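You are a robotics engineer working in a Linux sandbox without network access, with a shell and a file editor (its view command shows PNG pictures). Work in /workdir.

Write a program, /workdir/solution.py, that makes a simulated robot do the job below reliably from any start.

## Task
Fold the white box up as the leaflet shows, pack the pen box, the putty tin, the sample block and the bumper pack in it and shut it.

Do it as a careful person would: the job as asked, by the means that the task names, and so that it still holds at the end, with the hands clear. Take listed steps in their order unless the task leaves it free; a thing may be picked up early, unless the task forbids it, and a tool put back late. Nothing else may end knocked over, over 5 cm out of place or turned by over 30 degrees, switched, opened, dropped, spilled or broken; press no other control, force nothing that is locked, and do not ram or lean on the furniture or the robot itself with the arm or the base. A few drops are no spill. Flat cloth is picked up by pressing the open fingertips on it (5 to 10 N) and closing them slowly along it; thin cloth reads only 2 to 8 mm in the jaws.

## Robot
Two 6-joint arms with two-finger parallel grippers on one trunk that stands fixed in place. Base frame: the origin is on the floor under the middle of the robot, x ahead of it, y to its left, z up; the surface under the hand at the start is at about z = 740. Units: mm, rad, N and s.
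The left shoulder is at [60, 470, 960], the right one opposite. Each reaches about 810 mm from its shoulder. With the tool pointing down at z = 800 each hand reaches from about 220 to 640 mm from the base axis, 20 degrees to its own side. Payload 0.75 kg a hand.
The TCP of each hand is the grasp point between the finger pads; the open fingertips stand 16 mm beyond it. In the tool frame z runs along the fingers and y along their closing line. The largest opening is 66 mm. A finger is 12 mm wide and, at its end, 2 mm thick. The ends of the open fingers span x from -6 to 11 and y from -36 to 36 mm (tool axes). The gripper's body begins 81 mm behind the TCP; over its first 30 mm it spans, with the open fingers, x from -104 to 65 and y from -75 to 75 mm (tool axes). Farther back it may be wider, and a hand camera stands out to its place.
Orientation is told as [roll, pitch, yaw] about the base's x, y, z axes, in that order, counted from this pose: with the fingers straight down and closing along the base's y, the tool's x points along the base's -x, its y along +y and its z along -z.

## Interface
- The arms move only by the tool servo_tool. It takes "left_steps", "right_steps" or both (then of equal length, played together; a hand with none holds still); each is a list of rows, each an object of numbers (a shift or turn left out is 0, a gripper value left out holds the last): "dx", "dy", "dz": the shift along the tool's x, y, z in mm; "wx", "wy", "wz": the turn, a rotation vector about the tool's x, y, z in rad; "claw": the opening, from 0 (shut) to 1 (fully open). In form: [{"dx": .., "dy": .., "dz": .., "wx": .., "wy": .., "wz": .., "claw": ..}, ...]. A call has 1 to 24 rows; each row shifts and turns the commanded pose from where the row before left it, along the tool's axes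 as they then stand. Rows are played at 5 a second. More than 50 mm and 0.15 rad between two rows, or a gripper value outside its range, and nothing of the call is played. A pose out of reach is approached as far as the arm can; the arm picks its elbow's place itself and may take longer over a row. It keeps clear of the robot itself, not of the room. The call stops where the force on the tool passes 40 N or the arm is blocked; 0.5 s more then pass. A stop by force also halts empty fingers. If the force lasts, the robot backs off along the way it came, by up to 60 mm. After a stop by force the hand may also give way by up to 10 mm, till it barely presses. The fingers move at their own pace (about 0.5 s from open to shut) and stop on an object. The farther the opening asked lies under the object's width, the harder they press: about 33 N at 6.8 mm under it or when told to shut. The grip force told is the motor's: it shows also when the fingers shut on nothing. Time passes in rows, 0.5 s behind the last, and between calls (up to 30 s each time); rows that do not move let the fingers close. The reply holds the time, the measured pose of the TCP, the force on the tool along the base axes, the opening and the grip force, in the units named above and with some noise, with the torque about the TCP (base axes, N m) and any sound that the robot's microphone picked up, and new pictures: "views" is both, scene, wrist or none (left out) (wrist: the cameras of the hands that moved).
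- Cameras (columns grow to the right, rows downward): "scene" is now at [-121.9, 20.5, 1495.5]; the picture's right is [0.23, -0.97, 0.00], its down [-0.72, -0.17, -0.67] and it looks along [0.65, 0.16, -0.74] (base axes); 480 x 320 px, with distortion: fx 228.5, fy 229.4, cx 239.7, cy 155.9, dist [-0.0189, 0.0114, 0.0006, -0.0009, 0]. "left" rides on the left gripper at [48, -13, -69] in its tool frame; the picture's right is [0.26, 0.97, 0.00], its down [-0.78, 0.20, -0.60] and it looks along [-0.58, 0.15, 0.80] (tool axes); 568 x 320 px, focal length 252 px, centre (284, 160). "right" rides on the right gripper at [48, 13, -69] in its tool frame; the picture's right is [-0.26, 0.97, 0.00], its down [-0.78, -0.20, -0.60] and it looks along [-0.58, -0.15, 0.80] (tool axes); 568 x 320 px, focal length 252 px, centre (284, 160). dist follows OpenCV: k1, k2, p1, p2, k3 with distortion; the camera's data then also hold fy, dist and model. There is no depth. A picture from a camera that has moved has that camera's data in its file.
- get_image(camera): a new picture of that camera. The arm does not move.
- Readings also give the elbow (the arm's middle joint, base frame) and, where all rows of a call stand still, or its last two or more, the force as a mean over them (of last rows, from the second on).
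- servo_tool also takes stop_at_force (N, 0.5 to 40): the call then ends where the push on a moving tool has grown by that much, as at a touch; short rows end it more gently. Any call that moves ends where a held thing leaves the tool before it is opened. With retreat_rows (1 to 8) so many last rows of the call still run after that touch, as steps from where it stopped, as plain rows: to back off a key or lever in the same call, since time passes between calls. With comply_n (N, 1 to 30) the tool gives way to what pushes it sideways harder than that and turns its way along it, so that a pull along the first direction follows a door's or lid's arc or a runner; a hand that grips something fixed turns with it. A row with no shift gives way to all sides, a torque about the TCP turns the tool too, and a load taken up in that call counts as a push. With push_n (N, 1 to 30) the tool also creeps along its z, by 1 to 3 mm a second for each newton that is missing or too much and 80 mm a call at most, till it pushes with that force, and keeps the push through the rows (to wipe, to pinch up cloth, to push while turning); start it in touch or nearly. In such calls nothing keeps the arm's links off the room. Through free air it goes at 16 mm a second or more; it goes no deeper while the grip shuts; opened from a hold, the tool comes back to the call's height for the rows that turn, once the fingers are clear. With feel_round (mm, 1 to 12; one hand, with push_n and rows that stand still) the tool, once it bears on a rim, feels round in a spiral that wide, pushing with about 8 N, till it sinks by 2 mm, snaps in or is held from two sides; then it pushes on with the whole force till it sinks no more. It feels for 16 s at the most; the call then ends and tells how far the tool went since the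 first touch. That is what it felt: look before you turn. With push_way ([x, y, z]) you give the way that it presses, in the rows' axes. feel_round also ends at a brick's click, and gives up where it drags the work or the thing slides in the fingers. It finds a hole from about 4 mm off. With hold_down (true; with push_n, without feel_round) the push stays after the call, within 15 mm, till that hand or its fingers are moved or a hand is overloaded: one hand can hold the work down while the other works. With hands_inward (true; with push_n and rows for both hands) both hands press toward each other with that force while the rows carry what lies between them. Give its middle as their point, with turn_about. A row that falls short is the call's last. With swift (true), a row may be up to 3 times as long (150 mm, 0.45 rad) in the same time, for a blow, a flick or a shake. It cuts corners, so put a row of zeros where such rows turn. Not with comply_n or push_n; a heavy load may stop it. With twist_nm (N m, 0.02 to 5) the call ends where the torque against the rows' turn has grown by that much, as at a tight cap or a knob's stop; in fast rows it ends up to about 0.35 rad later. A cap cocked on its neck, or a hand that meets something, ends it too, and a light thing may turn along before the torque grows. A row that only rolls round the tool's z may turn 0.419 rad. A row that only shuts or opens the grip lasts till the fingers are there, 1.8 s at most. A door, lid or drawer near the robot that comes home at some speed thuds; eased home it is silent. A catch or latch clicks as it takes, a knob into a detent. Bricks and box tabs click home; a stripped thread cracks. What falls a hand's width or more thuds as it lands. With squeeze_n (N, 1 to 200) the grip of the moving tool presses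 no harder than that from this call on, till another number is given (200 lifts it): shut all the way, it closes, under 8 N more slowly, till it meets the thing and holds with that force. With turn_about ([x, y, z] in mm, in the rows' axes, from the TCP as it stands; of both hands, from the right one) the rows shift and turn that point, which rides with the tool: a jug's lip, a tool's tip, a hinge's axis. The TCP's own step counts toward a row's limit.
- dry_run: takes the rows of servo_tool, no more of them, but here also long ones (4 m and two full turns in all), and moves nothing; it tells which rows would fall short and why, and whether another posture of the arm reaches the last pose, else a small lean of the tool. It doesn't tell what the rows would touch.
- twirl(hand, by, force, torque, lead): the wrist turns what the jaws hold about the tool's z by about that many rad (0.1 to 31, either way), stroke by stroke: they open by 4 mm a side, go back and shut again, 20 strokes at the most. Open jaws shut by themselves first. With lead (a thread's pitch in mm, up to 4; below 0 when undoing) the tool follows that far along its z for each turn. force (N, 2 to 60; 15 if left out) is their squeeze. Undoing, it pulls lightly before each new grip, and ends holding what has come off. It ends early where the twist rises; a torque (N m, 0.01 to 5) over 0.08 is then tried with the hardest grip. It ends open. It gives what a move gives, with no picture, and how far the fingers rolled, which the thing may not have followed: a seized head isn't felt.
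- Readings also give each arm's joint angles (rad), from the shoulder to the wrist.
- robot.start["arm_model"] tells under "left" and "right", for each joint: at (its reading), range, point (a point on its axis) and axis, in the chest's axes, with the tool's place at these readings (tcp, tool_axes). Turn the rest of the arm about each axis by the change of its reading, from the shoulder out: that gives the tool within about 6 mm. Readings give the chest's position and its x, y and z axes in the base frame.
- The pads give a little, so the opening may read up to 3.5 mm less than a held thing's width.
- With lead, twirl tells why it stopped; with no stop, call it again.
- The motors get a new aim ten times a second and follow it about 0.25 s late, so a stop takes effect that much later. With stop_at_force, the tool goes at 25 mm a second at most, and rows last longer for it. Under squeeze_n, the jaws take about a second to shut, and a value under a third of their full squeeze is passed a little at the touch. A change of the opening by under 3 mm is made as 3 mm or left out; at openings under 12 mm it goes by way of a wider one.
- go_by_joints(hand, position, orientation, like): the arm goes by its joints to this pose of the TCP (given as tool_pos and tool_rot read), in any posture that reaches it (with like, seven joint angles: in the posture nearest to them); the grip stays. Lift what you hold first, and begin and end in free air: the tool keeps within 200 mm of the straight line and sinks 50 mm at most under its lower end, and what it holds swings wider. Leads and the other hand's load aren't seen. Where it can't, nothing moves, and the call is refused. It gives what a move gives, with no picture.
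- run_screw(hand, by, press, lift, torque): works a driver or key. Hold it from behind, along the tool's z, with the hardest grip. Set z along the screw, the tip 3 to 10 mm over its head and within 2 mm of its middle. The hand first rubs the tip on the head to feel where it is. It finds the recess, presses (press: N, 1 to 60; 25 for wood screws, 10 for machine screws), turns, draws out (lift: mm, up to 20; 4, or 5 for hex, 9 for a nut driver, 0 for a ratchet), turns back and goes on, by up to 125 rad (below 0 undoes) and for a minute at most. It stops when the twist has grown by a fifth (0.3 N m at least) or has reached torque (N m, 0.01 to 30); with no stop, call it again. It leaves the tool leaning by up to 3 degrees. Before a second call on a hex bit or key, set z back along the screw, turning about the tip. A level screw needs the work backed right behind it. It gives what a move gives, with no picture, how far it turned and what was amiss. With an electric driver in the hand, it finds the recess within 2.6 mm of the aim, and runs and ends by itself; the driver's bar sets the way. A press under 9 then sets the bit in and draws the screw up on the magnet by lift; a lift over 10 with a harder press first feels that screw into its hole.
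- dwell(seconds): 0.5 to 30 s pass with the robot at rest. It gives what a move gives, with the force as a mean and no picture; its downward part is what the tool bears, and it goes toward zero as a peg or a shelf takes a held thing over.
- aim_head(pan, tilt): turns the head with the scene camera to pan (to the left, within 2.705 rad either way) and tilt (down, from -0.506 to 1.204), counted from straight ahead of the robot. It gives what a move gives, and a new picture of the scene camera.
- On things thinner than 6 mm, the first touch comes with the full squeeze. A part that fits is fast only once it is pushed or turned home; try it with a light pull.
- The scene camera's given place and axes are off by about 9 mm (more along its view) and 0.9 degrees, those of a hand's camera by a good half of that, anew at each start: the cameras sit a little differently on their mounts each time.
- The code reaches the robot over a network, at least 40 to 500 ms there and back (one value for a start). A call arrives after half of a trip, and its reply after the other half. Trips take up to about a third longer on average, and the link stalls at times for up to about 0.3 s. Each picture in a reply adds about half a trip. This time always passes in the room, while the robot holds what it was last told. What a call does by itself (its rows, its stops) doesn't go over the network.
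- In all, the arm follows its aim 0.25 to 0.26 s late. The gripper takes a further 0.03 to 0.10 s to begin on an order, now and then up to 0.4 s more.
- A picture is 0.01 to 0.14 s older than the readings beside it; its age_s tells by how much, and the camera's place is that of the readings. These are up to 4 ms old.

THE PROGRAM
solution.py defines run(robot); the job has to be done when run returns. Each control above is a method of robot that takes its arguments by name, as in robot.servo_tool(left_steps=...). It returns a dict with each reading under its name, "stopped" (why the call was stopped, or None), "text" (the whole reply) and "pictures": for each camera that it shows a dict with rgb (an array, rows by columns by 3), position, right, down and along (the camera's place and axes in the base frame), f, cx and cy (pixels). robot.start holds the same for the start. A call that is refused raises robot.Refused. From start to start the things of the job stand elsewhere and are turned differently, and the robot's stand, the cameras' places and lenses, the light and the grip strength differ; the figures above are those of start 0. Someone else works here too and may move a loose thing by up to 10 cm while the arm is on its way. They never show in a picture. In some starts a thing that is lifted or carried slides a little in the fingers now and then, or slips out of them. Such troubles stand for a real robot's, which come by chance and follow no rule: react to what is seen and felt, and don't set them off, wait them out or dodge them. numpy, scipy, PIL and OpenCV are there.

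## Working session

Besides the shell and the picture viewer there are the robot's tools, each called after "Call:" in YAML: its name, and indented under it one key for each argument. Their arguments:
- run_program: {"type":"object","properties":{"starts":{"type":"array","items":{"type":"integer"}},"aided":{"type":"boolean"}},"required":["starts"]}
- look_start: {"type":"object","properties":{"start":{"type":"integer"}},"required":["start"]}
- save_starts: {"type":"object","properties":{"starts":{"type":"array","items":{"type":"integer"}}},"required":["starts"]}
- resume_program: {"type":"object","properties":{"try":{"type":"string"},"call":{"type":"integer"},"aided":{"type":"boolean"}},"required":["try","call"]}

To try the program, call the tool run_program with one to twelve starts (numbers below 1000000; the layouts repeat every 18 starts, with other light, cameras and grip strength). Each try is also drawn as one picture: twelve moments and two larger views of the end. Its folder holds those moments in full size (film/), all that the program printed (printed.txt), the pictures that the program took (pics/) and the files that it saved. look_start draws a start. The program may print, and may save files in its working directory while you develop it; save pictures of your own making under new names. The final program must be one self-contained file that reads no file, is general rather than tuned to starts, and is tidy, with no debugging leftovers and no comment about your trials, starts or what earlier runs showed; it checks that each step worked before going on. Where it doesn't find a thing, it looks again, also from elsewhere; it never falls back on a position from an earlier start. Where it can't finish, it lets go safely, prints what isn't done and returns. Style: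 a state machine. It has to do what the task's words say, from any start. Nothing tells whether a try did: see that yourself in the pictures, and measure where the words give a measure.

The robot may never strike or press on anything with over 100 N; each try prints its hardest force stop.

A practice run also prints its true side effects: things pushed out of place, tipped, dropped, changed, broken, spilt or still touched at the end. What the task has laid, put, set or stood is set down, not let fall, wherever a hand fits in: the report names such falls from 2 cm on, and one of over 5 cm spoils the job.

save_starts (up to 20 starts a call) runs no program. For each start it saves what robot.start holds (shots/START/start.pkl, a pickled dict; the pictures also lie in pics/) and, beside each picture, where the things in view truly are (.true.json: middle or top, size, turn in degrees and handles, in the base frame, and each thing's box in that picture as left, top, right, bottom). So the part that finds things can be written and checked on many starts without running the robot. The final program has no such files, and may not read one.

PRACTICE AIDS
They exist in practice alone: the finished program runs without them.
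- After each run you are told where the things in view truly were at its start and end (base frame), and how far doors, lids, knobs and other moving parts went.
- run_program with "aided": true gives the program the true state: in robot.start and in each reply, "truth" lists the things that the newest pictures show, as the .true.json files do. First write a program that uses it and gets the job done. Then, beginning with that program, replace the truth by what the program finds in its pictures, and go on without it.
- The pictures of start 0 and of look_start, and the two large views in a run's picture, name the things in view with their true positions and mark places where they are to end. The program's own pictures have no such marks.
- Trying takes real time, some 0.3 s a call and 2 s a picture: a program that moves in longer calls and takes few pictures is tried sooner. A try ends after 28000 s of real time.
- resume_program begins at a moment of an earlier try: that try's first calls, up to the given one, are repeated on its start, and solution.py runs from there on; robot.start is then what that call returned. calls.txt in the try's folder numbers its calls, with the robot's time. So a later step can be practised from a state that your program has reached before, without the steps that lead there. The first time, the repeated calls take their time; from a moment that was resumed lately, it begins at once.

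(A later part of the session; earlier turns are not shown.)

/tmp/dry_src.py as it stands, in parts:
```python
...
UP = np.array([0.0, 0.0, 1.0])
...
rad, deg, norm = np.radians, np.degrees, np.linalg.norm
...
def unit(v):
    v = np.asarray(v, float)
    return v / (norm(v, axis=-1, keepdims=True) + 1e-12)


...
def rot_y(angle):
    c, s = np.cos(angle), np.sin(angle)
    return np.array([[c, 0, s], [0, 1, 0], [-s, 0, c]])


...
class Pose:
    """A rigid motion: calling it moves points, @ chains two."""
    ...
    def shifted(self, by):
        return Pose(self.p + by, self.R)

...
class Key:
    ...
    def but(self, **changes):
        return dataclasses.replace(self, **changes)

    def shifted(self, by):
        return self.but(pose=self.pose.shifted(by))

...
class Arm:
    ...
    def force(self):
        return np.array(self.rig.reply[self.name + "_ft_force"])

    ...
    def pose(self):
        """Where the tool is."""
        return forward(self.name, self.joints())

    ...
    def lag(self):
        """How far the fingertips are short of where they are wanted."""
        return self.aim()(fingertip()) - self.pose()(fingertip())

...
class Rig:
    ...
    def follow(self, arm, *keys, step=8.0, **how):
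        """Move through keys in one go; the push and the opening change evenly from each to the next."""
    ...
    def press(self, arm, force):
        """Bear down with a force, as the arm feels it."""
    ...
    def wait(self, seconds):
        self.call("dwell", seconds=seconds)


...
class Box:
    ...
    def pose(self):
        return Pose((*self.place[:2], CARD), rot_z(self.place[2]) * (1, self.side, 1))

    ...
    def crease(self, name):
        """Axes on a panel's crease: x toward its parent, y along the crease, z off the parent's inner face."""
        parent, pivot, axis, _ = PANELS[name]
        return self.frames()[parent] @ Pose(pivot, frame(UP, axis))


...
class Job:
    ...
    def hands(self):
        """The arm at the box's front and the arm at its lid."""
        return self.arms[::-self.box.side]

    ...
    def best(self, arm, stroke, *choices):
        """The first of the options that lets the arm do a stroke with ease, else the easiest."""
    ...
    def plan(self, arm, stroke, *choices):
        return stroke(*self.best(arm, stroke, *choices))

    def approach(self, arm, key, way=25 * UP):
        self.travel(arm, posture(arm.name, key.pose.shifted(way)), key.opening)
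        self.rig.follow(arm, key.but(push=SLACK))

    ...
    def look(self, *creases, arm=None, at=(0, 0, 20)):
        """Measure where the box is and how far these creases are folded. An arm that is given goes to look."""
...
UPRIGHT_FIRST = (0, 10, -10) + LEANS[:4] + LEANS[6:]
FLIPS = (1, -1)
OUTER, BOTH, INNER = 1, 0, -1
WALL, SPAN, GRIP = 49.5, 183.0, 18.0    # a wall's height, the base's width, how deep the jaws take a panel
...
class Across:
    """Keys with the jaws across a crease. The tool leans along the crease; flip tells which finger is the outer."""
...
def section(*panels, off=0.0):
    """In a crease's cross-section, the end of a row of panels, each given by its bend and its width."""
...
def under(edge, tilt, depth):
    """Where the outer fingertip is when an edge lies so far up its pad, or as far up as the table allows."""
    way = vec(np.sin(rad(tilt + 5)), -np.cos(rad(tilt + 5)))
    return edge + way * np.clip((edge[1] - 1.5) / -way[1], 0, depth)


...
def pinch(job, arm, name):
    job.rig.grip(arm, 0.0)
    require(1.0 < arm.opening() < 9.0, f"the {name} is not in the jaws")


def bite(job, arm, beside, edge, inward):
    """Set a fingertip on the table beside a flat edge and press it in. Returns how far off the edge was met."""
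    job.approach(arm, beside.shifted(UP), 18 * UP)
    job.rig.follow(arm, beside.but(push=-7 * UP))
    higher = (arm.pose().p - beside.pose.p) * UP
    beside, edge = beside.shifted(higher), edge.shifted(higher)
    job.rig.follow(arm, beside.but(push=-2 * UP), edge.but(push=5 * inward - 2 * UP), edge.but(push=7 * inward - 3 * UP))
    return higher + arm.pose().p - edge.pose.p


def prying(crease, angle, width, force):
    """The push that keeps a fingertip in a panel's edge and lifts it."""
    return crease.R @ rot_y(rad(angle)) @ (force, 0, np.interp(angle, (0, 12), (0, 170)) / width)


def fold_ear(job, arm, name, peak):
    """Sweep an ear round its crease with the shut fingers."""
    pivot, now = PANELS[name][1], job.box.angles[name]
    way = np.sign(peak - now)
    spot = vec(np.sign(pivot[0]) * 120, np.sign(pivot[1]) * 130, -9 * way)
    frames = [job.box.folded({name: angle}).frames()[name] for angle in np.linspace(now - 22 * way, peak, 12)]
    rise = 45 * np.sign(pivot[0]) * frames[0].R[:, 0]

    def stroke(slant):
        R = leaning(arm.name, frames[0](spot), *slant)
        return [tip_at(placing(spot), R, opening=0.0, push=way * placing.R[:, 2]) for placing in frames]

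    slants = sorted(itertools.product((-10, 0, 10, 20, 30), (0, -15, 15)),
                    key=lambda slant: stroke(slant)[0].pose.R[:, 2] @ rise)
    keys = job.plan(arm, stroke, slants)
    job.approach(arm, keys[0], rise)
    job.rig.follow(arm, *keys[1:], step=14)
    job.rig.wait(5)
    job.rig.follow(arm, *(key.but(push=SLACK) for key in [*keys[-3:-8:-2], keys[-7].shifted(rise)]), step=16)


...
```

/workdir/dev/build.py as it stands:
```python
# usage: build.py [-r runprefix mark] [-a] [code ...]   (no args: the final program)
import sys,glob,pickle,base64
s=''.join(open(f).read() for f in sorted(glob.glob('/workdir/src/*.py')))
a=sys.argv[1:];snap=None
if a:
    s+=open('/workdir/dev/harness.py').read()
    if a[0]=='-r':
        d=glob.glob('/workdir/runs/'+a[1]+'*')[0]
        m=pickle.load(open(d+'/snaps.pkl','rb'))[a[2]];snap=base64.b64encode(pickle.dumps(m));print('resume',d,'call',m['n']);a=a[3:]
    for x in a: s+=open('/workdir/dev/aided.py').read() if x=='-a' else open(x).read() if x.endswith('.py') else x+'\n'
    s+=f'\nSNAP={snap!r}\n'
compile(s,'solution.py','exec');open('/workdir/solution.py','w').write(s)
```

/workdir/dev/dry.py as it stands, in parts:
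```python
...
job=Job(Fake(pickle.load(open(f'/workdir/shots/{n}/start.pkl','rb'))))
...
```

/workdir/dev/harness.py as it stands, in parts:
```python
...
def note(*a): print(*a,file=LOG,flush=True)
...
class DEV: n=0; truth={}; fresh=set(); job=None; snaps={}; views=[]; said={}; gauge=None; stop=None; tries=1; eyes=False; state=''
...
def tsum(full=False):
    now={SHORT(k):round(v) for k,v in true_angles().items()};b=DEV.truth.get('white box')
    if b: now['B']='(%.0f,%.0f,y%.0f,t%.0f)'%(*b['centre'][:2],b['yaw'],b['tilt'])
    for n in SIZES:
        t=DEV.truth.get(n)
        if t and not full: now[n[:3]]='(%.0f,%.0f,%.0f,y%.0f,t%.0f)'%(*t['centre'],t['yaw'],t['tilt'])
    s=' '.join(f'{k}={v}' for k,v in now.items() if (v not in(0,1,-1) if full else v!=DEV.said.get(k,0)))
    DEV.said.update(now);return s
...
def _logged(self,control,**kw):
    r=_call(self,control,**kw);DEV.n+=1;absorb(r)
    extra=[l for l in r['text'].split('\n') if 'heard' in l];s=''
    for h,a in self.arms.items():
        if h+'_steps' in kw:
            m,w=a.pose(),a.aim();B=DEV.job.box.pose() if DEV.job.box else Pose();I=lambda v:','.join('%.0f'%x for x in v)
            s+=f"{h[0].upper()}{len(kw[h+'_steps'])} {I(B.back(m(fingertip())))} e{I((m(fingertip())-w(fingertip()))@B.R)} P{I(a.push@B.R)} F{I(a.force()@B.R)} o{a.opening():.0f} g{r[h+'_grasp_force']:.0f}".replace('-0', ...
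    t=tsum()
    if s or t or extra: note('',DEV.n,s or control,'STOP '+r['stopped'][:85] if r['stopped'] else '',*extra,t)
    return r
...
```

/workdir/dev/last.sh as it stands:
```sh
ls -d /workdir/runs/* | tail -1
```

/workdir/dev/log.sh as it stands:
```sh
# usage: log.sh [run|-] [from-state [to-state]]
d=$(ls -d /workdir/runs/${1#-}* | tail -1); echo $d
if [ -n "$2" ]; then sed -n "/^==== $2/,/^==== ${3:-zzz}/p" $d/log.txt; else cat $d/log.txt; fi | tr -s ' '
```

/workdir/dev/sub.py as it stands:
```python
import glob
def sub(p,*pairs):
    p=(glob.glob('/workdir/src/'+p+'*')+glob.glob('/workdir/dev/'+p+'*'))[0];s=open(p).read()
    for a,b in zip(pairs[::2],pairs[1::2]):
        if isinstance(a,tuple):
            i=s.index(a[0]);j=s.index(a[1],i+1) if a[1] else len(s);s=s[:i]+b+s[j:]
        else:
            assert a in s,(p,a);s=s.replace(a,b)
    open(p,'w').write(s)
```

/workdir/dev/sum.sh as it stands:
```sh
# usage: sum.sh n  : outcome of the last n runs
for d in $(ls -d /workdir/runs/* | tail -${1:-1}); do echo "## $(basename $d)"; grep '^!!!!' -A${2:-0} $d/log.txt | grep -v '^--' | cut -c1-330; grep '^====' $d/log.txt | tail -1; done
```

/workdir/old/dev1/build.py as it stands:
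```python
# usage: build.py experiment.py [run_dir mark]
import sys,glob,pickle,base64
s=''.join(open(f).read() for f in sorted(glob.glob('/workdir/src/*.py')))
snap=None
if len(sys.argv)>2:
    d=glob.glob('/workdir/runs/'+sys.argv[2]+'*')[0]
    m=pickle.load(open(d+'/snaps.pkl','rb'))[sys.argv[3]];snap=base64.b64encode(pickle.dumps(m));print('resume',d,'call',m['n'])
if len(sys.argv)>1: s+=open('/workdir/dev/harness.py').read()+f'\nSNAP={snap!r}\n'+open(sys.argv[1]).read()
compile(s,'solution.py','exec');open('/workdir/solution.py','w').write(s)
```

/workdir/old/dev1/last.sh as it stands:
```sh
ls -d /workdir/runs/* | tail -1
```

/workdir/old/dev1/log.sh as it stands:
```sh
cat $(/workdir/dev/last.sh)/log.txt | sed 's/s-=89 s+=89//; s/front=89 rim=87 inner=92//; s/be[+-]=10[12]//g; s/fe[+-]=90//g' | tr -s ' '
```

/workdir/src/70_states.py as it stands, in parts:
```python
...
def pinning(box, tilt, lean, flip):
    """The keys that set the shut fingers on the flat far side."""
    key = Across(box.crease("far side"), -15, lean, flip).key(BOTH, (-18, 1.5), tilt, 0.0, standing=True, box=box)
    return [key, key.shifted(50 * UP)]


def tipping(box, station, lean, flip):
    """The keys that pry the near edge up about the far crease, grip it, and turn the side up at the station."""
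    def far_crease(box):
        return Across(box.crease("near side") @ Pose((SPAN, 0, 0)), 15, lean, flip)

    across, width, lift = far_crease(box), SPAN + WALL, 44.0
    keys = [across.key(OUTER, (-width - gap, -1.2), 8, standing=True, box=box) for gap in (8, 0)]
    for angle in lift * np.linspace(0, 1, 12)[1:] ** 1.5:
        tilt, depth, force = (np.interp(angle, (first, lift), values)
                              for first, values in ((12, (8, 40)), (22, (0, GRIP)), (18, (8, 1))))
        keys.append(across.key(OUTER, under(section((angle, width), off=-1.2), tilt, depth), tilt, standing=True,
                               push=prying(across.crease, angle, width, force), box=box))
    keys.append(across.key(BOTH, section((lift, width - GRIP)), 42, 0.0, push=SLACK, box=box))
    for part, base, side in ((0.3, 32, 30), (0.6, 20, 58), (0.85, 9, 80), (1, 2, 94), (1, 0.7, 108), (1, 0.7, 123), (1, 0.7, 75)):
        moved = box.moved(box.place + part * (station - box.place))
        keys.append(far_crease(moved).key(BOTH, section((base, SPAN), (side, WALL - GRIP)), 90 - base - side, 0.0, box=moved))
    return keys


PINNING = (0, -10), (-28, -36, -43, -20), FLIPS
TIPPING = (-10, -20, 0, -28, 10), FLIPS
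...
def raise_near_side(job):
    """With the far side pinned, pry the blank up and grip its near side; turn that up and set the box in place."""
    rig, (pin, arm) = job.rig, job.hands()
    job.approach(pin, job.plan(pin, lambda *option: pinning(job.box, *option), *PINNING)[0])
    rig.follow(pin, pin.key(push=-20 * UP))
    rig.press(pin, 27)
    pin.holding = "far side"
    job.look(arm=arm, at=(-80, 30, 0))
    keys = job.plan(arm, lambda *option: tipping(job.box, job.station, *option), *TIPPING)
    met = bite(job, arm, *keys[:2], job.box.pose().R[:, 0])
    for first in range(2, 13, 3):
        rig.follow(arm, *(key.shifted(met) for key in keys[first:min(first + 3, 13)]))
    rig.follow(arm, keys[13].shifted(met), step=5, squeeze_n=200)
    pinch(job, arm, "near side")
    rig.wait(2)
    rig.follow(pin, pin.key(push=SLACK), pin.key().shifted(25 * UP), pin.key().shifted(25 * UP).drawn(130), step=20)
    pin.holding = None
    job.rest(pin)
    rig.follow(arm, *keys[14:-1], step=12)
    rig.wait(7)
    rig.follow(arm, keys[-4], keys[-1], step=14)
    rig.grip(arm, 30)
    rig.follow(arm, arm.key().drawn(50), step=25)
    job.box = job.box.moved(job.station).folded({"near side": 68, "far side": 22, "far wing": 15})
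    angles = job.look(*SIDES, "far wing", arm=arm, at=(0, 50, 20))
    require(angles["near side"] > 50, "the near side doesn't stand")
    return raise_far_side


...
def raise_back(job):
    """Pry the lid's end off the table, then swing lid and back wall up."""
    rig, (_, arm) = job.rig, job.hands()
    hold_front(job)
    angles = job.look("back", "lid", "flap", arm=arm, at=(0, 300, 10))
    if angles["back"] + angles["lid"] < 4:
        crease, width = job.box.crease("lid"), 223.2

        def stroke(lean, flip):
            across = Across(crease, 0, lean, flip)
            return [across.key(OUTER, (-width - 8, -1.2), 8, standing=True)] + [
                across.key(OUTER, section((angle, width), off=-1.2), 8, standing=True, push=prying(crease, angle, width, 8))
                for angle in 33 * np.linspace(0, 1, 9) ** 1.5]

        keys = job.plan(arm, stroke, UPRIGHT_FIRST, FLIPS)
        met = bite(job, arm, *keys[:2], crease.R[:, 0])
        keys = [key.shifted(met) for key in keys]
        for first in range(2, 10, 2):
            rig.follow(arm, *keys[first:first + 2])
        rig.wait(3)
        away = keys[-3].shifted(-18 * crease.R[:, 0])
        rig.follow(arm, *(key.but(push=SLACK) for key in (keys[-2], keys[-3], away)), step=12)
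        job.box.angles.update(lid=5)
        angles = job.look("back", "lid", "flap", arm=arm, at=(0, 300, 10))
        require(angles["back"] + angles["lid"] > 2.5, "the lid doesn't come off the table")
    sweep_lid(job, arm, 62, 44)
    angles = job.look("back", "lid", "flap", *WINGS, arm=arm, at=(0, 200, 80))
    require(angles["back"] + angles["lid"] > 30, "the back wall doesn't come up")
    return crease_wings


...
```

```bash
cd /workdir
cd dev; python3 - <<'E'
from sub import sub
sub('65_',('def bite(','def fold_ear'),'''def prying(across, width):
    """The keys that press a fingertip into a flat panel's edge, lift it by friction, and let it down again."""
    def key(angle, gap=0, force=(0, 0, 0)):
        return across.key(OUTER, section((angle, width + gap), off=-1.2), 8, standing=True,
                          push=across.crease.R @ rot_y(rad(angle)) @ force)

    lifts = [key(angle, force=(8, 0, 14 * min(angle, 12) / width)) for angle in 33 * np.linspace(0, 1, 9) ** 1.5]
    return [key(0, 8), *lifts, key(27), key(21), key(21, 18)]


def pry(job, arm, keys):
    """Bend a crease so far that its panel stays a little off the table."""
    rig, inward = job.rig, unit(keys[1].push)
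    job.approach(arm, keys[0].shifted(UP), 18 * UP)
    rig.follow(arm, keys[0].but(push=-7 * UP))
    beside, edge = (key.shifted((arm.pose().p - keys[0].pose.p) * UP) for key in keys[:2])
    rig.follow(arm, beside.but(push=-2 * UP), edge.but(push=5 * inward - 2 * UP), edge.but(push=7 * inward - 3 * UP))
    keys = [key.shifted(arm.pose().p - keys[1].pose.p) for key in keys]
    for first in range(2, 10, 2):
        rig.follow(arm, *keys[first:first + 2])
    rig.wait(3)
    rig.follow(arm, *keys[10:], step=12)


''')
sub('70_',('def tipping(','PINNING ='),'''def far_crease(box, lean, flip):
    """The far side's crease as the hinge about which the rest of the blank tips up."""
    return Across(box.crease("near side") @ Pose((SPAN, 0, 0)), 15, lean, flip)


def tipping(box, station, *option):
    """The keys that scoop up the near edge, grip it, and turn the side up while they take the box to its station."""
    across, width, lift = far_crease(box, *option), SPAN + WALL, 44.0
    keys = [across.key(OUTER, (-width - 14, 1.5), 40, box=box)]
    keys += [across.key(OUTER, under(section((angle, width), off=-1.5), 40, GRIP), 40, box=box)
             for angle in np.linspace(4, lift, 6)]
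    keys.append(across.key(BOTH, section((lift, width - GRIP)), 42, 0.0, box=box))
    for part, base, side in ((0.3, 32, 30), (0.6, 20, 58), (0.85, 9, 80), (1, 2, 94), (1, 0.7, 108), (1, 0.7, 123),
                             (1, 0.7, 75)):
        moved = box.moved(box.place + part * (station - box.place))
        spot = section((base, SPAN), (side, WALL - GRIP))
        keys.append(far_crease(moved, *option).key(BOTH, spot, 90 - base - side, 0.0, box=moved))
    return keys


''',
('    rig.follow(pin, pin.key(push=-20 * UP))','    pinch(job, arm, "near side")'),'''    rig.follow(pin, pin.key(push=-20 * UP))
    rig.press(pin, 23)
    pin.holding = "far side"
    job.look(arm=arm, at=(-80, 30, 0))
    option = job.best(arm, lambda *option: tipping(job.box, job.station, *option), *TIPPING)
    pry(job, arm, prying(far_crease(job.box, *option), SPAN + WALL))
    keys = tipping(job.box, job.station, *option)
    rig.follow(arm, keys[0].shifted(20 * UP), keys[0], step=12)
    rig.follow(arm, keys[1])
    rig.follow(arm, *keys[2:7], step=10)
    rig.follow(arm, keys[7], step=5, squeeze_n=200)
''','keys[14:-1]','keys[8:-1]',
('        crease, width = job.box.crease("lid"), 223.2','        job.box.angles.update(lid=5)'),'''        pry(job, arm, job.plan(arm, lambda *option: prying(Across(job.box.crease("lid"), 0, *option), 223.2),
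                               UPRIGHT_FIRST, FLIPS))
''')
sub('harness',"    t=tsum()\n","""        elif a.push.any() and norm(a.force()-DEV.said.get(h,0))>3: DEV.said[h]=a.force();extra.append('[%s F%.0f,%.0f,%.0f]'%(h[0],*a.force()))
    t=tsum()
""")
E
cd ..; python3 dev/build.py -a "DEV.stop='fold_front_ears'"; for i in 0 9; do python3 dev/dry.py $i 2>&1 | tail -22; done
```

```text
     [275. 202. 776.] [ 50.  20. 150. 176.  31. 103.] False table 48 box 73(10) rest 2(8)
     [297. 186. 777.] [ 49.  21. 144. 173.  27. 104.] False table 49 box 66(10) rest 3(8)
     [307. 178. 840.] [ 48.   8. 142. 161.  11. 116.] True table 112 box 125(0) rest 49(0)
     [317. 170. 870.] [ 48.   4. 138. 122.   5. 155.] True table 142 box 148(0) rest 60(0)
     [331. 159. 898.] [  47.    1.  133.   42.    6. -125.] True table 170 box 171(0) rest 73(0)
     [347. 146. 923.] [  46.    1.  127.   23.   12. -106.] True table 194 box 194(0) rest 94(0)
     [328. 161. 902.] [  47.    0.  135.   58.    4. -141.] True table 171 box 173(0) rest 71(0)
     [325.  22. 818.] [ 57.  38.  82.   7.  52. -42.] True table 121 box 120(10) rest 4(8)
     [334.  -6. 795.] [ 56.  47.  69.  12.  60. -39.] True table 99 box 97(10) rest -19(4)
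     [344.  -6. 789.] [ 52.  55.  55.  22.  74. -43.] True table 89 box 88(10) rest -33(4)
     [355.  -6. 783.] [ 48.  71.  29.  31.  95. -41.] False table 66 box 65(4) rest -45(5)
Traceback (most recent call last):
  File "/workdir/dev/dry.py", line 56, in <module>
    state=state(job)
  File "/tmp/dry_src.py", line 1272, in raise_near_side
    option = job.best(arm, lambda *option: tipping(job.box, job.station, *option), *TIPPING)
  File "/workdir/dev/dry.py", line 32, in b2
    try: o=_b(self,arm,stroke,*c)
           ~~^^^^^^^^^^^^^^^^^^^^
  File "/tmp/dry_src.py", line 954, in best
    raise Trouble(f"the {arm.name} hand has no room")
Trouble: the left hand has no room
shift [150. -60.   0.]
   r raise_near_side.<lambda> (-10, -28, -1) 0.78
   l raise_near_side.<lambda> (-20, -1) 0.9
   r roll_front.raising (-1,) 0.52
   l roll_front.poking.<lambda> (50, -30, -45) 0.34
   r hold.stroke (45, 30) 0.52
done [947.4000000000018, 403] 11.379533767700195
```

Call:
run_program:
  starts: [3,1,5]
  aided: true

```text
start 3: the program ran to its end; ended at 300 s after 139 calls; force stops 0; side effects: kit box is still touched; picture: runs/092_start3/film.png
truly, at the start (base frame, mm): white box middle [463.0, -21.0, 741.0], turned 3.0 degrees; pen box middle [423.0, 545.0, 750.0], turned 126.0 degrees; white box inside top [463.0, -20.0, 743.0], turned 3.0 degrees; putty tin middle [298.0, 387.0, 750.0], turned 30.0 degrees; sample block middle [692.0, -318.0, 749.0], turned 151.0 degrees; bumper pack middle [443.0, -331.0, 750.0], turned -142.0 degrees; white box left front ear middle [354.0, -150.0, 741.0], turned to -0.0 degrees (shut 90.0, open 0.0); white box left side middle [347.0, -28.0, 741.0], turned to 0.0 degrees (shut 90.0, open 0.0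); white box front wall middle [470.0, -142.0, 741.0], turned to -0.0 degrees (shut 90.0, open 0.0); white box wall top middle [471.0, -170.0, 741.0], turned to -0.0 degrees (shut 90.0, open 0.0); white box inner wall middle [473.0, -198.0, 741.0], turned to 0.0 degrees (shut 90.0, open 0.0); white box left lid wing middle [343.0, 213.0, 741.0], turned to 0.0 degrees (shut 90.0, open 0.0); white box left back ear middle [340.0, 93.0, 741.0], turned to 0.0 degrees (shut 90.0, open 0.0); white box lid middle [449.0, 216.0, 741.0], turned to 0.0 degrees (shut 90.0, open 0.0); white box back wall middle [456.0, 100.0, 741.0], turned to -0.0 degrees (shut 90.0, open 0.0); white box right front ear middle [586.0, -137.0, 741.0], turned to -0.0 degrees (shut 90.0, open 0.0)
truly, at the end (base frame, mm): white box middle [426.0, -14.0, 741.0], turned 0.0 degrees; pen box middle [423.0, 545.0, 750.0], turned 126.0 degrees; white box inside top [426.0, -12.0, 743.0], turned 0.0 degrees; putty tin middle [298.0, 387.0, 750.0], turned 30.0 degrees; sample block middle [692.0, -318.0, 749.0], turned 151.0 degrees; bumper pack middle [441.0, -352.0, 750.0], turned 179.0 degrees; white box back wall middle [425.0, 108.0, 741.0], turned to 0.0 degrees (shut 90.0, open 0.0); white box left back ear middle [326.0, 107.0, 765.0], turned to -0.1 degrees (shut 90.0, open 0.0); white box left side middle [326.0, -14.0, 765.0], turned to 70.6 degrees (shut 90.0, open 0.0); white box right back ear middle [526.0, 108.0, 764.0], turned to 0.7 degrees (shut 90.0, open 0.0); white box right side middle [527.0, -13.0, 764.0], turned to 67.9 degrees (shut 90.0, open 0.0); white box lid middle [425.0, 224.0, 742.0], turned to 0.0 degrees (shut 90.0, open 0.0); white box front wall middle [426.0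, -135.0, 742.0], turned to 0.6 degrees (shut 90.0, open 0.0); white box right front ear middle [527.0, -136.0, 764.0], turned to 0.7 degrees (shut 90.0, open 0.0); white box left lid wing middle [319.0, 226.0, 742.0], turned to -0.0 degrees (shut 90.0, open 0.0); white box left front ear middle [327.0, -137.0, 765.0], turned to -0.2 degrees (shut 90.0, open 0.0)
truly, parts that move: white box left front ear turns from 90 (shut) to 0 (open) degrees: -0 at the start, -0.2 to -0 on the way, -0.2 at the end; white box left side turns from 90 (shut) to 0 (open) degrees: 0 at the start, 0 to 120.7 on the way, 70.6 at the end; white box front wall turns from 90 (shut) to 0 (open) degrees: -0 at the start, -0 to 3.2 on the way, 0.6 at the end; white box wall top turns from 90 (shut) to 0 (open) degrees: -0 at the start, -0 to -0 on the way, -0 at the end; white box inner wall turns from 90 (shut) to 0 (open) degrees: 0 at the start, 0 to 0 on the way, -0 at the end; white box left lid wing turns from 90 (shut) to 0 (open) degrees: 0 at the start, 0 to 0 on the way, -0 at the end; white box left back ear turns from 90 (shut) to 0 (open) degrees: 0 at the start, -0.1 to 0 on the way, -0.1 at the end; white box lid turns from 90 (shut) to 0 (open) degrees: 0 at the start, 0 to 0.4 on the way, 0 at the end

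start 1: the program ran to its end; ended at 288 s after 135 calls; force stops 0; side effects: kit box left side is still touched; picture: runs/092_start1/film.png
truly, at the start (base frame, mm): white box middle [420.0, 46.0, 741.0], turned -162.0 degrees; pen box middle [524.0, 368.0, 750.0], turned 130.0 degrees; white box inside top [421.0, 45.0, 743.0], turned -162.0 degrees; putty tin middle [338.0, 470.0, 750.0], turned -164.0 degrees; sample block middle [397.0, -369.0, 749.0], turned 94.0 degrees; bumper pack middle [302.0, -355.0, 750.0], turned 57.0 degrees; white box right back ear middle [346.0, -104.0, 741.0], turned to 0.0 degrees (shut 90.0, open 0.0); white box inner wall middle [367.0, 215.0, 741.0], turned to 0.0 degrees (shut 90.0, open 0.0); white box wall top middle [375.0, 188.0, 741.0], turned to -0.0 degrees (shut 90.0, open 0.0); white box front wall middle [384.0, 162.0, 741.0], turned to -0.0 degrees (shut 90.0, open 0.0); white box right lid wing middle [391.0, -215.0, 741.0], turned to 0.0 degrees (shut 90.0, open 0.0); white box right front ear middle [273.0, 128.0, 741.0], turned to -0.0 degrees (shut 90.0, open 0.0); white box back wall middle [457.0, -69.0, 741.0], turned to -0.0 degrees (shut 90.0, open 0.0); white box right side middle [309.0, 11.0, 741.0], turned to 0.0 degrees (shut 90.0, open 0.0); white box left front ear middle [494.0, 198.0, 741.0], turned to -0.0 degrees (shut 90.0, open 0.0); white box lid middle [492.0, -180.0, 741.0], turned to 0.0 degrees (shut 90.0, open 0.0)
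truly, at the end (base frame, mm): white box middle [449.0, 166.0, 742.0], turned -160.0 degrees; pen box middle [559.0, 418.0, 750.0], turned -179.0 degrees; white box inside top [450.0, 165.0, 743.0], turned -160.0 degrees; putty tin middle [338.0, 470.0, 750.0], turned -164.0 degrees; white box left side middle [558.0, 206.0, 741.0], turned to -0.0 degrees (shut 90.0, open 0.0); white box left back ear middle [600.0, 93.0, 742.0], turned to 0.0 degrees (shut 90.0, open 0.0); white box back wall middle [491.0, 53.0, 742.0], turned to 0.0 degrees (shut 90.0, open 0.0); white box right side middle [340.0, 127.0, 742.0], turned to -0.0 degrees (shut 90.0, open 0.0); white box right back ear middle [382.0, 13.0, 742.0], turned to 0.0 degrees (shut 90.0, open 0.0); white box left front ear middle [516.0, 321.0, 742.0], turned to 0.0 degrees (shut 90.0, open 0.0); white box front wall middle [408.0, 280.0, 742.0], turned to -0.0 degrees (shut 90.0, open 0.0); white box wall top middle [398.0, 307.0, 742.0], turned to 0.0 degrees (shut 90.0, open 0.0); white box lid middle [531.0, -56.0, 742.0], turned to -0.0 degrees (shut 90.0, open 0.0); white box right lid wing middle [432.0, -96.0, 742.0], turned to 0.1 degrees (shut 90.0, open 0.0); white box right front ear middle [298.0, 242.0, 742.0], turned to 0.0 degrees (shut 90.0, open 0.0); white box inner wall middle [389.0, 332.0, 742.0], turned to -0.0 degrees (shut 90.0, open 0.0)
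truly, parts that move: white box right back ear turns from 90 (shut) to 0 (open) degrees: 0 at the start, 0 to 0 on the way, 0 at the end; white box inner wall turns from 90 (shut) to 0 (open) degrees: 0 at the start, 0 to 0 on the way, -0 at the end; white box wall top turns from 90 (shut) to 0 (open) degrees: -0 at the start, -0 to -0 on the way, 0 at the end; white box front wall turns from 90 (shut) to 0 (open) degrees: -0 at the start, -0 to -0 on the way, -0 at the end; white box right lid wing turns from 90 (shut) to 0 (open) degrees: 0 at the start, 0 to 0.1 on the way, 0.1 at the end; white box right front ear turns from 90 (shut) to 0 (open) degrees: -0 at the start, -0 to -0 on the way, 0 at the end; white box back wall turns from 90 (shut) to 0 (open) degrees: -0 at the start, -0 to -0 on the way, 0 at the end; white box right side turns from 90 (shut) to 0 (open) degrees: 0 at the start, 0 to 0 on the way, -0 at the end

start 5: the program ran to its end; ended at 294 s after 141 calls; force stops 0; side effects: none; picture: runs/092_start5/film.png
truly, at the start (base frame, mm): white box middle [433.0, -83.0, 741.0], turned 19.0 degrees; pen box middle [385.0, 372.0, 750.0], turned -86.0 degrees; white box inside top [432.0, -81.0, 743.0], turned 19.0 degrees; putty tin middle [459.0, 350.0, 750.0], turned 170.0 degrees; sample block middle [629.0, -355.0, 749.0], turned 134.0 degrees; bumper pack middle [492.0, -410.0, 750.0], turned -17.0 degrees; white box left front ear middle [362.0, -236.0, 741.0], turned to -0.0 degrees (shut 90.0, open 0.0); white box left side middle [323.0, -120.0, 741.0], turned to 0.0 degrees (shut 90.0, open 0.0); white box front wall middle [472.0, -198.0, 741.0], turned to -0.0 degrees (shut 90.0, open 0.0); white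 box wall top middle [481.0, -224.0, 741.0], turned to -0.0 degrees (shut 90.0, open 0.0); white box inner wall middle [490.0, -250.0, 741.0], turned to 0.0 degrees (shut 90.0, open 0.0); white box lid middle [357.0, 142.0, 741.0], turned to 0.0 degrees (shut 90.0, open 0.0); white box left lid wing middle [255.0, 111.0, 741.0], turned to 0.0 degrees (shut 90.0, open 0.0); white box lid flap middle [321.0, 247.0, 741.0], turned to 0.0 degrees (shut 90.0, open 0.0); white box back wall middle [394.0, 32.0, 741.0], turned to -0.0 degrees (shut 90.0, open 0.0); white box right lid wing middle [456.0, 179.0, 741.0], turned to 0.0 degrees (shut 90.0, open 0.0)
truly, at the end (base frame, mm): white box middle [469.0, -107.0, 742.0], turned 19.0 degrees; pen box middle [386.0, 466.0, 750.0], turned -180.0 degrees; white box inside top [469.0, -106.0, 743.0], turned 19.0 degrees; putty tin middle [545.0, 386.0, 750.0], turned -180.0 degrees; sample block middle [629.0, -355.0, 749.0], turned 134.0 degrees; bumper pack middle [492.0, -410.0, 750.0], turned -17.0 degrees; white box left front ear middle [399.0, -261.0, 742.0], turned to 0.0 degrees (shut 90.0, open 0.0); white box lid flap middle [356.0, 223.0, 741.0], turned to 0.0 degrees (shut 90.0, open 0.0); white box inner wall middle [526.0, -274.0, 742.0], turned to 0.0 degrees (shut 90.0, open 0.0); white box wall top middle [517.0, -249.0, 742.0], turned to 0.0 degrees (shut 90.0, open 0.0); white box front wall middle [508.0, -222.0, 742.0], turned to 0.1 degrees (shut 90.0, open 0.0); white box left side middle [359.0, -145.0, 742.0], turned to 0.0 degrees (shut 90.0, open 0.0)
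truly, parts that move: white box left front ear turns from 90 (shut) to 0 (open) degrees: -0 at the start, -0 to -0 on the way, 0 at the end; white box left side turns from 90 (shut) to 0 (open) degrees: 0 at the start, 0 to 0 on the way, 0 at the end; white box front wall turns from 90 (shut) to 0 (open) degrees: -0 at the start, -0 to 0.2 on the way, 0.1 at the end; white box wall top turns from 90 (shut) to 0 (open) degrees: -0 at the start, -0 to -0 on the way, 0 at the end; white box inner wall turns from 90 (shut) to 0 (open) degrees: 0 at the start, 0 to 0 on the way, 0 at the end; white box lid turns from 90 (shut) to 0 (open) degrees: 0 at the start, 0 to 0 on the way, -0 at the end; white box left lid wing turns from 90 (shut) to 0 (open) degrees: 0 at the start, 0 to 0 on the way, 0 at the end; white box lid flap turns from 90 (shut) to 0 (open) degrees: 0 at the start, 0 to 0 on the way, 0 at the end
```

```bash
cd /workdir; bash dev/sum.sh 3; bash dev/log.sh 092_start3 raise_near_side
```

```text
## 092_start1
!!!! raise_near_side 132 Trouble("the right hand can't reach") ['raise_near_side:1273', 'pry:1085', 'follow:365'] B=(449,166,y-160,t0)
==== raise_near_side call 119 t 260 B=(449,166,y-160,t0)
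## 092_start3
==== fold_front_ears call 139 t 300 ns=71 fs=68 B=(426,-14,y0,t0)
## 092_start5
!!!! bring_blank 138 Trouble("the blank doesn't slide") ['bring_blank:1261'] B=(469,-107,y19,t0)
==== bring_blank call 88 t 180 B=(433,-83,y19,t0)
/workdir/runs/092_start3
==== raise_near_side call 78 t 163 B=(466,-49,y3,t0)
 best r raise_near_side.<lambda> (-10, -43, -1) 0.94
 79 R21 108,20,29 e-3,2,-1 F-7,-4,2 o0 g20 
 80 R4 109,21,6 e-2,2,0 F-7,-3,3 o0 g19 
 81 R3 111,21,4 e-1,2,-1 P0,0,-20 F9,5,19 o0 g20 
 82 R1 110,21,4 e-2,2,-1 P0,0,-24 F14,9,20 o0 g20 B=(466,-50,y3,t0)
 83 R1 109,21,4 e-2,2,-1 P0,0,-28 F13,8,20 o0 g19 
 84 R1 109,21,3 e-2,2,-2 P0,0,-30 F12,9,24 o0 g20 
 85 L16 -110,144,126 e-1,-1,0 F-3,4,1 o66 g0 [r F10,7,24] B=(465,-50,y3,t0)
 best l raise_near_side.<lambda> (-20, -1) 0.99
 89 L8 -115,9,25 e-1,-1,0 F-3,5,0 o66 g0 
 90 L3 -115,8,8 e-1,-2,1 F-2,3,2 o66 g0 
 91 L1 -115,9,5 e-1,-2,-1 P0,0,-7 F1,-3,7 o66 g0 B=(465,-51,y3,t0)
 92 L4 -108,9,5 e-2,-1,1 P7,0,-3 F-10,5,6 o66 g0 
 93 L3 -107,10,19 e0,0,-3 P8,0,0 F-9,1,-3 o66 g0 ns=1 fs=3 back=1 B=(465,-51,y3,t3)
 94 L5 -104,10,50 e0,1,-2 P8,0,-1 F-8,-1,-2 o66 g0 ns=3 fs=11 front=2 back=3 B=(467,-51,y3,t11)
 95 L6 -93,9,87 e0,0,-3 P8,0,-2 F-8,-2,-1 o66 g0 ns=5 fs=20 fbe=1 back=6 B=(471,-50,y3,t20)
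 96 L7 -37,31,127 e34,22,-5 P7,0,-4 F-5,6,0 o66 g0 [r F7,5,25] ns=1 fs=1 front=0 back=0 B=(464,-51,y3,t1)
 97 dwell [l F-3,5,-1] 
 98 L8 -110,8,95 e0,-1,-1 F3,-7,-1 o66 g0 
 99 L14 -130,14,24 e0,-1,1 F-1,2,1 o66 g0 B=(464,-51,y4,t1)
 100 L4 -111,13,21 e-9,-2,-2 F-3,4,1 o66 g0 fs=2 B=(464,-51,y4,t2)
 101 L20 -54,14,154 e-15,-1,-15 F-5,3,-10 o66 g0 [r F11,7,26] ns=17 fs=36 front=3 back=11 B=(481,-51,y4,t36)
 102 L7 -78,10,143 e-15,-5,-6 F-6,0,0 o4 g25 [r F7,4,27] ns=25 B=(481,-52,y4,t36)
 103 L4 -79,10,143 e-16,-5,-6 F-6,2,0 o3 g25 ns=24
 104 dwell ns=23
 105 R14 96,-70,131 e1,-1,7 F6,2,-1 o0 g20 ns=16 fs=18 ffe=1 front=1 back=0 B=(503,-43,y5,t33)
 106 R21 -198,-419,243 e-3,-1,0 F4,0,2 o66 g0 
 107 L22 -120,57,40 e4,-1,4 F-3,3,3 o2 g25 ns=95 B=(432,-14,y0,t0)
 108 L9 -106,57,35 e6,-1,7 F-3,3,4 o2 g26 ns=120 B=(428,-13,y0,t0)
 109 dwell ns=121 B=(427,-13,y0,t0)
 110 L16 -137,56,39 e1,-3,6 F1,-2,1 o2 g25 ns=75 B=(428,-15,y0,t0)
 111 L4 -138,57,38 e0,-3,6 F1,-3,-1 o30 g0 ns=71
 112 L2 -146,77,78 e2,-1,0 F3,-4,-2 o30 g0 
 113 L6 -77,125,156 e0,1,0 F2,-3,-1 o66 g0 fw=1
==== raise_far_side call 117 t 254 ns=71 fs=18 B=(428,-15,y0,t0)
 best l hold.stroke (20, 30) 1.0
 118 L9 -3,59,63 e1,1,-1 F-4,2,2 o66 g0 
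 119 L8 -3,59,4 e0,1,0 F-3,2,1 o66 g0 
 120 L3 -2,59,2 e1,1,-2 P0,0,-20 F6,-5,16 o66 g0 
 121 L1 -2,59,2 e2,1,-2 P0,0,-26 F5,-6,24 o66 g0 
 122 L1 -2,59,2 e2,1,-2 P0,0,-29 F6,-6,26 o66 g0 
 123 R13 2,-158,142 e-3,1,6 F-3,-2,0 o66 g0 [l F6,-6,27] 
 126 get_image B=(428,-14,y0,t0)
 best r raise_far_side.stroke (0, -28, 1) 1.0
 127 R22 118,-30,37 e0,1,8 F-7,-4,1 o66 g0 B=(428,-14,y1,t0)
 129 R2 118,-31,29 e0,-1,0 F-7,-5,1 o66 g0 
 130 R4 121,-28,9 e3,2,5 F-1,0,2 o66 g0 
 131 R22 45,-26,30 e0,5,6 P-3,0,-2 F8,5,-1 o66 g1 [l F2,-5,28] fs=112 B=(427,-14,y0,t0)
 132 R1 44,-26,29 e0,5,5 P-3,0,-2 F7,5,0 o66 g1 fs=114
 133 dwell [r F6,3,0] fs=116 B=(426,-14,y0,t0)
 134 R12 87,-31,65 e0,0,1 F-1,0,-2 o66 g0 fs=68
 135 R6 50,-75,184 e-1,0,0 F1,1,-2 o66 g0 
==== fold_front_ears call 139 t 300 ns=71 fs=68 B=(426,-14,y0,t0)
```

```bash
cd /workdir; cat > dev/x1.py <<'E'
def raise_near_side(job):
    rig, (pin, arm) = job.rig, job.hands()
    job.approach(pin, job.plan(pin, lambda *option: pinning(job.box, *option), *PINNING)[0])
    rig.follow(pin, pin.key(push=-20 * UP))
    rig.press(pin, 23)
    pin.holding = "far side"
    for force,tf,lean in ((8,8,-20),(5,8,-20),(5,25,-20)):
        job.look(arm=arm, at=(-80, 30, 0))
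        note('-----',force,tf,lean)
        across=far_crease(job.box,lean,-1);width=SPAN+WALL
        def key(angle,gap=0,f=(0,0,0)): return across.key(OUTER, section((angle, width + gap), off=-1.2), np.interp(angle,(8,30),(8,tf)), standing=True,push=across.crease.R @ rot_y(rad(angle)) @ f)
        keys=[key(0,8),key(0,0,(8,0,0))]+[key(a,0,(force,0,14*min(a,12)/width)) for a in (2,6,11,16,19,22,24,26,28,30,33,36)]
        inward=unit(keys[1].push)
        job.approach(arm, keys[0].shifted(UP), 18 * UP)
        rig.follow(arm, keys[0].but(push=-7 * UP))
        beside, edge = (k.shifted((arm.pose().p - keys[0].pose.p) * UP) for k in keys[:2])
        rig.follow(arm, beside.but(push=-2 * UP), edge.but(push=5 * inward - 2 * UP), edge.but(push=7 * inward - 3 * UP))
        keys = [k.shifted(arm.pose().p - keys[1].pose.p) for k in keys]
        for k in keys[2:]:
            rig.follow(arm,k)
            if arm.lag()@inward<-14: break
        else:
            rig.wait(3);rig.follow(arm,key(21),key(21,18));return
        rig.follow(arm,key(25,18))
E
python3 dev/build.py -r 092_start3 raise_near_side -a dev/x1.py; bash dev/log.sh 092_start5 bring_blank | cut -c1-120 | head -40
```

```text
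resume /workdir/runs/092_start3 call 78
/workdir/runs/092_start5
==== bring_blank call 88 t 180 B=(433,-83,y19,t0)
 best l bring_blank.stroke (60, 30) 1.0
 89 L22 21,76,43 e-2,2,-1 F-2,4,2 o66 g0 
 90 L2 -1,55,30 e-3,-1,1 F-1,5,2 o66 g0 
 91 L4 -2,56,4 e-3,0,0 F-1,3,1 o66 g0 
 92 L2 -1,56,2 e-2,0,-2 P0,0,-12 F1,-2,12 o66 g0 
 93 L10 22,14,2 e0,0,-2 P3,-5,-14 F-4,8,15 o66 g0 B=(468,-116,y20,t0)
 94 L3 21,11,6 e-1,-3,3 F2,-3,-1 o66 g0 
 95 L5 21,14,46 e0,0,-1 F0,-1,-2 o66 g0 
 96 L22 70,582,243 e1,0,1 F3,0,0 o66 g0 
 97 L3 37,615,243 e1,0,0 F2,-1,2 o66 g0 
 best l bring_blank.stroke (60, 30) 1.0
 99 L22 59,111,71 e-3,-1,-2 F-1,4,1 o66 g0 
 100 L4 1,56,27 e0,0,-2 F-2,6,1 o66 g0 
 101 L4 0,55,5 e-1,-1,1 F0,5,2 o66 g0 
 102 L2 0,55,3 e-2,-1,-1 P0,0,-12 F2,-6,14 o66 g0 
 103 L10 -19,102,3 e-1,4,-1 P-3,5,-14 F2,-7,10 o66 g0 B=(434,-81,y18,t0)
 104 L3 -18,100,8 e2,-2,5 F-1,2,-1 o66 g0 B=(434,-80,y18,t0)
 105 L5 -17,102,49 e2,-1,1 F0,-2,-2 o66 g0 
 106 L22 76,563,241 e0,-2,1 F2,-2,1 o66 g0 
 107 L2 61,580,243 e-1,-1,0 F2,-1,1 o66 g0 
 best l bring_blank.stroke (60, 30) 1.0
 109 L22 19,74,43 e-3,0,0 F-1,5,1 o66 g0 
 110 L2 -3,56,29 e-4,0,0 F-1,4,1 o66 g0 
 111 L4 -3,55,4 e-5,-1,0 F-2,4,0 o66 g0 
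 112 L2 -3,55,3 e-5,-1,-1 P0,0,-12 F1,-4,12 o66 g0 
 113 L10 20,14,2 e-3,0,-2 P3,-5,-14 F-4,8,15 o66 g0 B=(469,-112,y19,t0)
 114 L3 21,13,5 e1,-1,3 F-1,1,-2 o66 g0 
 115 L5 20,14,46 e1,0,-1 F0,0,-2 o66 g0 
 116 L22 58,582,243 e1,1,1 F3,-1,0 o66 g0 
 117 L3 24,614,245 e0,1,2 F2,-1,1 o66 g0 
 best l bring_blank.stroke (60, 30) 1.0
 119 L22 57,112,72 e-3,0,-1 F-2,5,1 o66 g0 
 120 L4 -1,55,28 e-3,-1,-1 F-1,5,1 o66 g0 
 121 L4 -1,55,4 e-2,-1,0 F-2,6,1 o66 g0 
 122 L2 -1,56,3 e-3,0,-1 P0,0,-12 F2,-4,12 o66 g0 B=(469,-111,y19,t0)
 123 L8 -35,69,3 e-5,3,-1 P-6,2,-14 F6,-5,10 o66 g0 B=(435,-109,y18,t0)
 124 L3 -35,68,5 e0,-1,2 F1,-4,-3 o66 g0 B=(434,-109,y18,t0)
 125 L5 -34,70,48 e1,0,0 F0,-1,-1 o66 g0 
```

Call:
resume_program:
  try: "092_start3"
  call: 78
  aided: true

```text
start 3: the program ran to its end; ended at 229 s after 44 calls; force stops 0; side effects: kit box right side is still touched; picture: runs/093_start3/film.png
truly, at the start (base frame, mm): white box middle [463.0, -21.0, 741.0], turned 3.0 degrees; pen box middle [423.0, 545.0, 750.0], turned 126.0 degrees; white box inside top [463.0, -20.0, 743.0], turned 3.0 degrees; putty tin middle [298.0, 387.0, 750.0], turned 30.0 degrees; sample block middle [692.0, -318.0, 749.0], turned 151.0 degrees; bumper pack middle [443.0, -331.0, 750.0], turned -142.0 degrees; white box left front ear middle [354.0, -150.0, 741.0], turned to -0.0 degrees (shut 90.0, open 0.0); white box left side middle [347.0, -28.0, 741.0], turned to 0.0 degrees (shut 90.0, open 0.0); white box front wall middle [470.0, -142.0, 741.0], turned to -0.0 degrees (shut 90.0, open 0.0); white box wall top middle [471.0, -170.0, 741.0], turned to -0.0 degrees (shut 90.0, open 0.0); white box inner wall middle [473.0, -198.0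, 741.0], turned to 0.0 degrees (shut 90.0, open 0.0); white box left lid wing middle [343.0, 213.0, 741.0], turned to 0.0 degrees (shut 90.0, open 0.0); white box left back ear middle [340.0, 93.0, 741.0], turned to 0.0 degrees (shut 90.0, open 0.0); white box lid middle [449.0, 216.0, 741.0], turned to 0.0 degrees (shut 90.0, open 0.0); white box back wall middle [456.0, 100.0, 741.0], turned to -0.0 degrees (shut 90.0, open 0.0); white box right front ear middle [586.0, -137.0, 741.0], turned to -0.0 degrees (shut 90.0, open 0.0)
truly, at the end (base frame, mm): white box middle [464.0, -51.0, 742.0], turned 4.0 degrees; pen box middle [423.0, 545.0, 750.0], turned 126.0 degrees; white box inside top [464.0, -50.0, 743.0], turned 4.0 degrees; putty tin middle [298.0, 387.0, 750.0], turned 30.0 degrees; sample block middle [692.0, -318.0, 749.0], turned 151.0 degrees; bumper pack middle [441.0, -352.0, 750.0], turned 179.0 degrees; white box right side middle [580.0, -44.0, 741.0], turned to 0.0 degrees (shut 90.0, open 0.0); white box right back ear middle [572.0, 76.0, 742.0], turned to 0.6 degrees (shut 90.0, open 0.0); white box left side middle [348.0, -59.0, 742.0], turned to 0.9 degrees (shut 90.0, open 0.0); white box right front ear middle [588.0, -166.0, 742.0], turned to 0.0 degrees (shut 90.0, open 0.0); white box back wall middle [456.0, 70.0, 742.0], turned to 0.0 degrees (shut 90.0, open 0.0); white box front wall middle [472.0, -172.0, 742.0], turned to 0.2 degrees (shut 90.0, open 0.0); white box left back ear middle [341.0, 62.0, 742.0], turned to 0.1 degrees (shut 90.0, open 0.0); white box left front ear middle [356.0, -181.0, 742.0], turned to 0.6 degrees (shut 90.0, open 0.0); white box wall top middle [474.0, -200.0, 742.0], turned to -0.0 degrees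 (shut 90.0, open 0.0); white box inner wall middle [475.0, -228.0, 742.0], turned to -0.0 degrees (shut 90.0, open 0.0)
truly, parts that move: white box left front ear turns from 90 (shut) to 0 (open) degrees: -0 at the start, -0 to 0.9 on the way, 0.6 at the end; white box left side turns from 90 (shut) to 0 (open) degrees: 0 at the start, 0 to 4 on the way, 0.9 at the end; white box front wall turns from 90 (shut) to 0 (open) degrees: -0 at the start, -0 to 2.3 on the way, 0.2 at the end; white box wall top turns from 90 (shut) to 0 (open) degrees: -0 at the start, -0 to -0 on the way, -0 at the end; white box inner wall turns from 90 (shut) to 0 (open) degrees: 0 at the start, 0 to 0 on the way, -0 at the end; white box left lid wing turns from 90 (shut) to 0 (open) degrees: 0 at the start, 0 to 0 on the way, -0 at the end; white box left back ear turns from 90 (shut) to 0 (open) degrees: 0 at the start, 0 to 0.3 on the way, 0.1 at the end; white box lid turns from 90 (shut) to 0 (open) degrees: 0 at the start, 0 to 0 on the way, -0 at the end
```

```bash
cd /workdir; bash dev/log.sh - | cut -c1-130
```

```text
/workdir/runs/093_start3
 best r raise_near_side.<lambda> (-10, -43, -1) 0.94
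 79 R21 108,20,29 e-3,2,-1 F-7,-3,2 o0 g19 B=(466,-49,y3,t0) sam=(692,-318,749,y151,t0) bum=(441,-352,750,y179,t0) pen=(423,545,75
 80 R4 109,21,6 e-2,2,0 F-7,-4,2 o0 g19 
 81 R3 111,21,4 e-1,2,-1 P0,0,-20 F8,6,18 o0 g19 
 82 R1 110,22,5 e-1,3,-1 P0,0,-25 F14,9,22 o0 g19 
 83 L16 -110,144,126 e-1,-1,0 F-3,3,0 o66 g0 [r F10,9,22] B=(466,-50,y3,t0)
----- 8 8 -20
 87 L8 -116,11,24 e-2,0,-1 F-3,5,1 o66 g0 
 88 L3 -117,9,6 e-3,-1,0 F-2,4,1 o66 g0 
 89 L1 -117,10,5 e-3,0,-1 P0,0,-7 F1,-1,9 o66 g0 
 90 L4 -80,21,7 e26,10,3 P7,0,-3 F-4,4,4 o66 g0 
 91 L4 -46,36,18 e34,16,3 P8,0,0 F-1,0,-2 o66 g0 
 92 L13 -100,11,111 e1,1,0 F0,0,-2 o66 g0 [r F8,6,24] B=(465,-50,y3,t0)
 93 L5 -82,115,151 e0,-1,0 F4,-6,0 o66 g0 
----- 5 8 -20
 97 L7 -115,9,24 e-1,-1,0 F1,-1,2 o66 g0 
 98 L3 -116,12,5 e-2,1,-2 F0,3,2 o66 g0 B=(465,-51,y4,t0)
 99 L1 -116,11,4 e-2,1,-1 P0,0,-7 F1,1,9 o66 g0 
 100 L4 -108,10,4 e-2,0,0 P7,0,-3 F-15,8,8 o66 g0 [r F8,6,20] 
 101 L2 -108,10,9 e0,0,-3 P5,0,0 F-3,-5,-4 o66 g0 [r F7,6,24] fs=1 B=(465,-51,y4,t1)
 102 L3 -107,11,27 e0,1,-2 P5,0,0 F-6,-1,-3 o66 g0 ns=1 fs=5 front=1 back=2 B=(466,-51,y4,t5)
 103 L3 -104,10,47 e0,0,-2 P5,0,0 F-6,-2,-2 o66 g0 ns=2 fs=10 front=2 back=3 B=(467,-51,y4,t10)
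 104 L3 -100,11,66 e0,1,-3 P5,0,-1 F-5,-1,-3 o66 g0 ns=4 fs=15 back=4 B=(468,-51,y4,t15)
 105 L2 -96,10,78 e-1,0,-2 P5,0,-1 F-5,-1,-2 o66 g0 fs=17 back=5 B=(469,-50,y4,t17)
 106 L2 -67,23,90 e24,13,-1 P5,0,-1 F1,1,-2 o66 g0 ns=1 fs=0 nfe=1 fbe=1 front=0 back=0 B=(465,-51,y4,t0)
 107 L3 -101,11,110 e0,0,-1 F2,-5,-2 o66 g0 
 108 L5 -82,117,150 e1,1,0 F3,-5,0 o66 g0 
----- 5 25 -20
 112 L7 -115,9,24 e-1,-1,0 F0,1,2 o66 g0 
 113 L3 -116,11,6 e-2,1,0 F-1,2,1 o66 g0 B=(464,-51,y4,t0)
 114 L1 -115,11,5 e-1,0,-1 P0,0,-7 F0,-1,12 o66 g0 
 115 L4 -108,10,4 e-2,0,0 P7,0,-3 F-10,5,5 o66 g0 ns=0
 116 L2 -108,10,12 e1,0,-1 P5,0,0 F-2,-7,-2 o66 g0 fs=2 B=(464,-51,y4,t2)
 117 L3 -107,10,26 e0,0,-2 P5,0,0 F-5,-1,-4 o66 g0 fs=5 front=1 back=1 B=(465,-51,y4,t5)
 118 L3 -104,9,50 e1,-1,0 P5,0,0 F-4,-6,-1 o66 g0 ns=2 fs=10 front=2 back=3 B=(466,-51,y4,t10)
 119 L3 -100,10,72 e1,-1,0 P5,0,-1 F-2,-8,-1 o66 g0 ns=3 fs=15 back=4 B=(468,-51,y4,t15)
 120 L2 -76,20,84 e21,10,-1 P5,0,-1 F3,-5,-2 o66 g0 [r F5,3,25] ns=1 fs=0 front=0 back=0 B=(464,-51,y4,t0)
 121 L5 -103,9,119 e0,-1,0 F3,-5,0 o66 g0 
==== end call 122 t 229 B=(464,-51,y4,t0)
```

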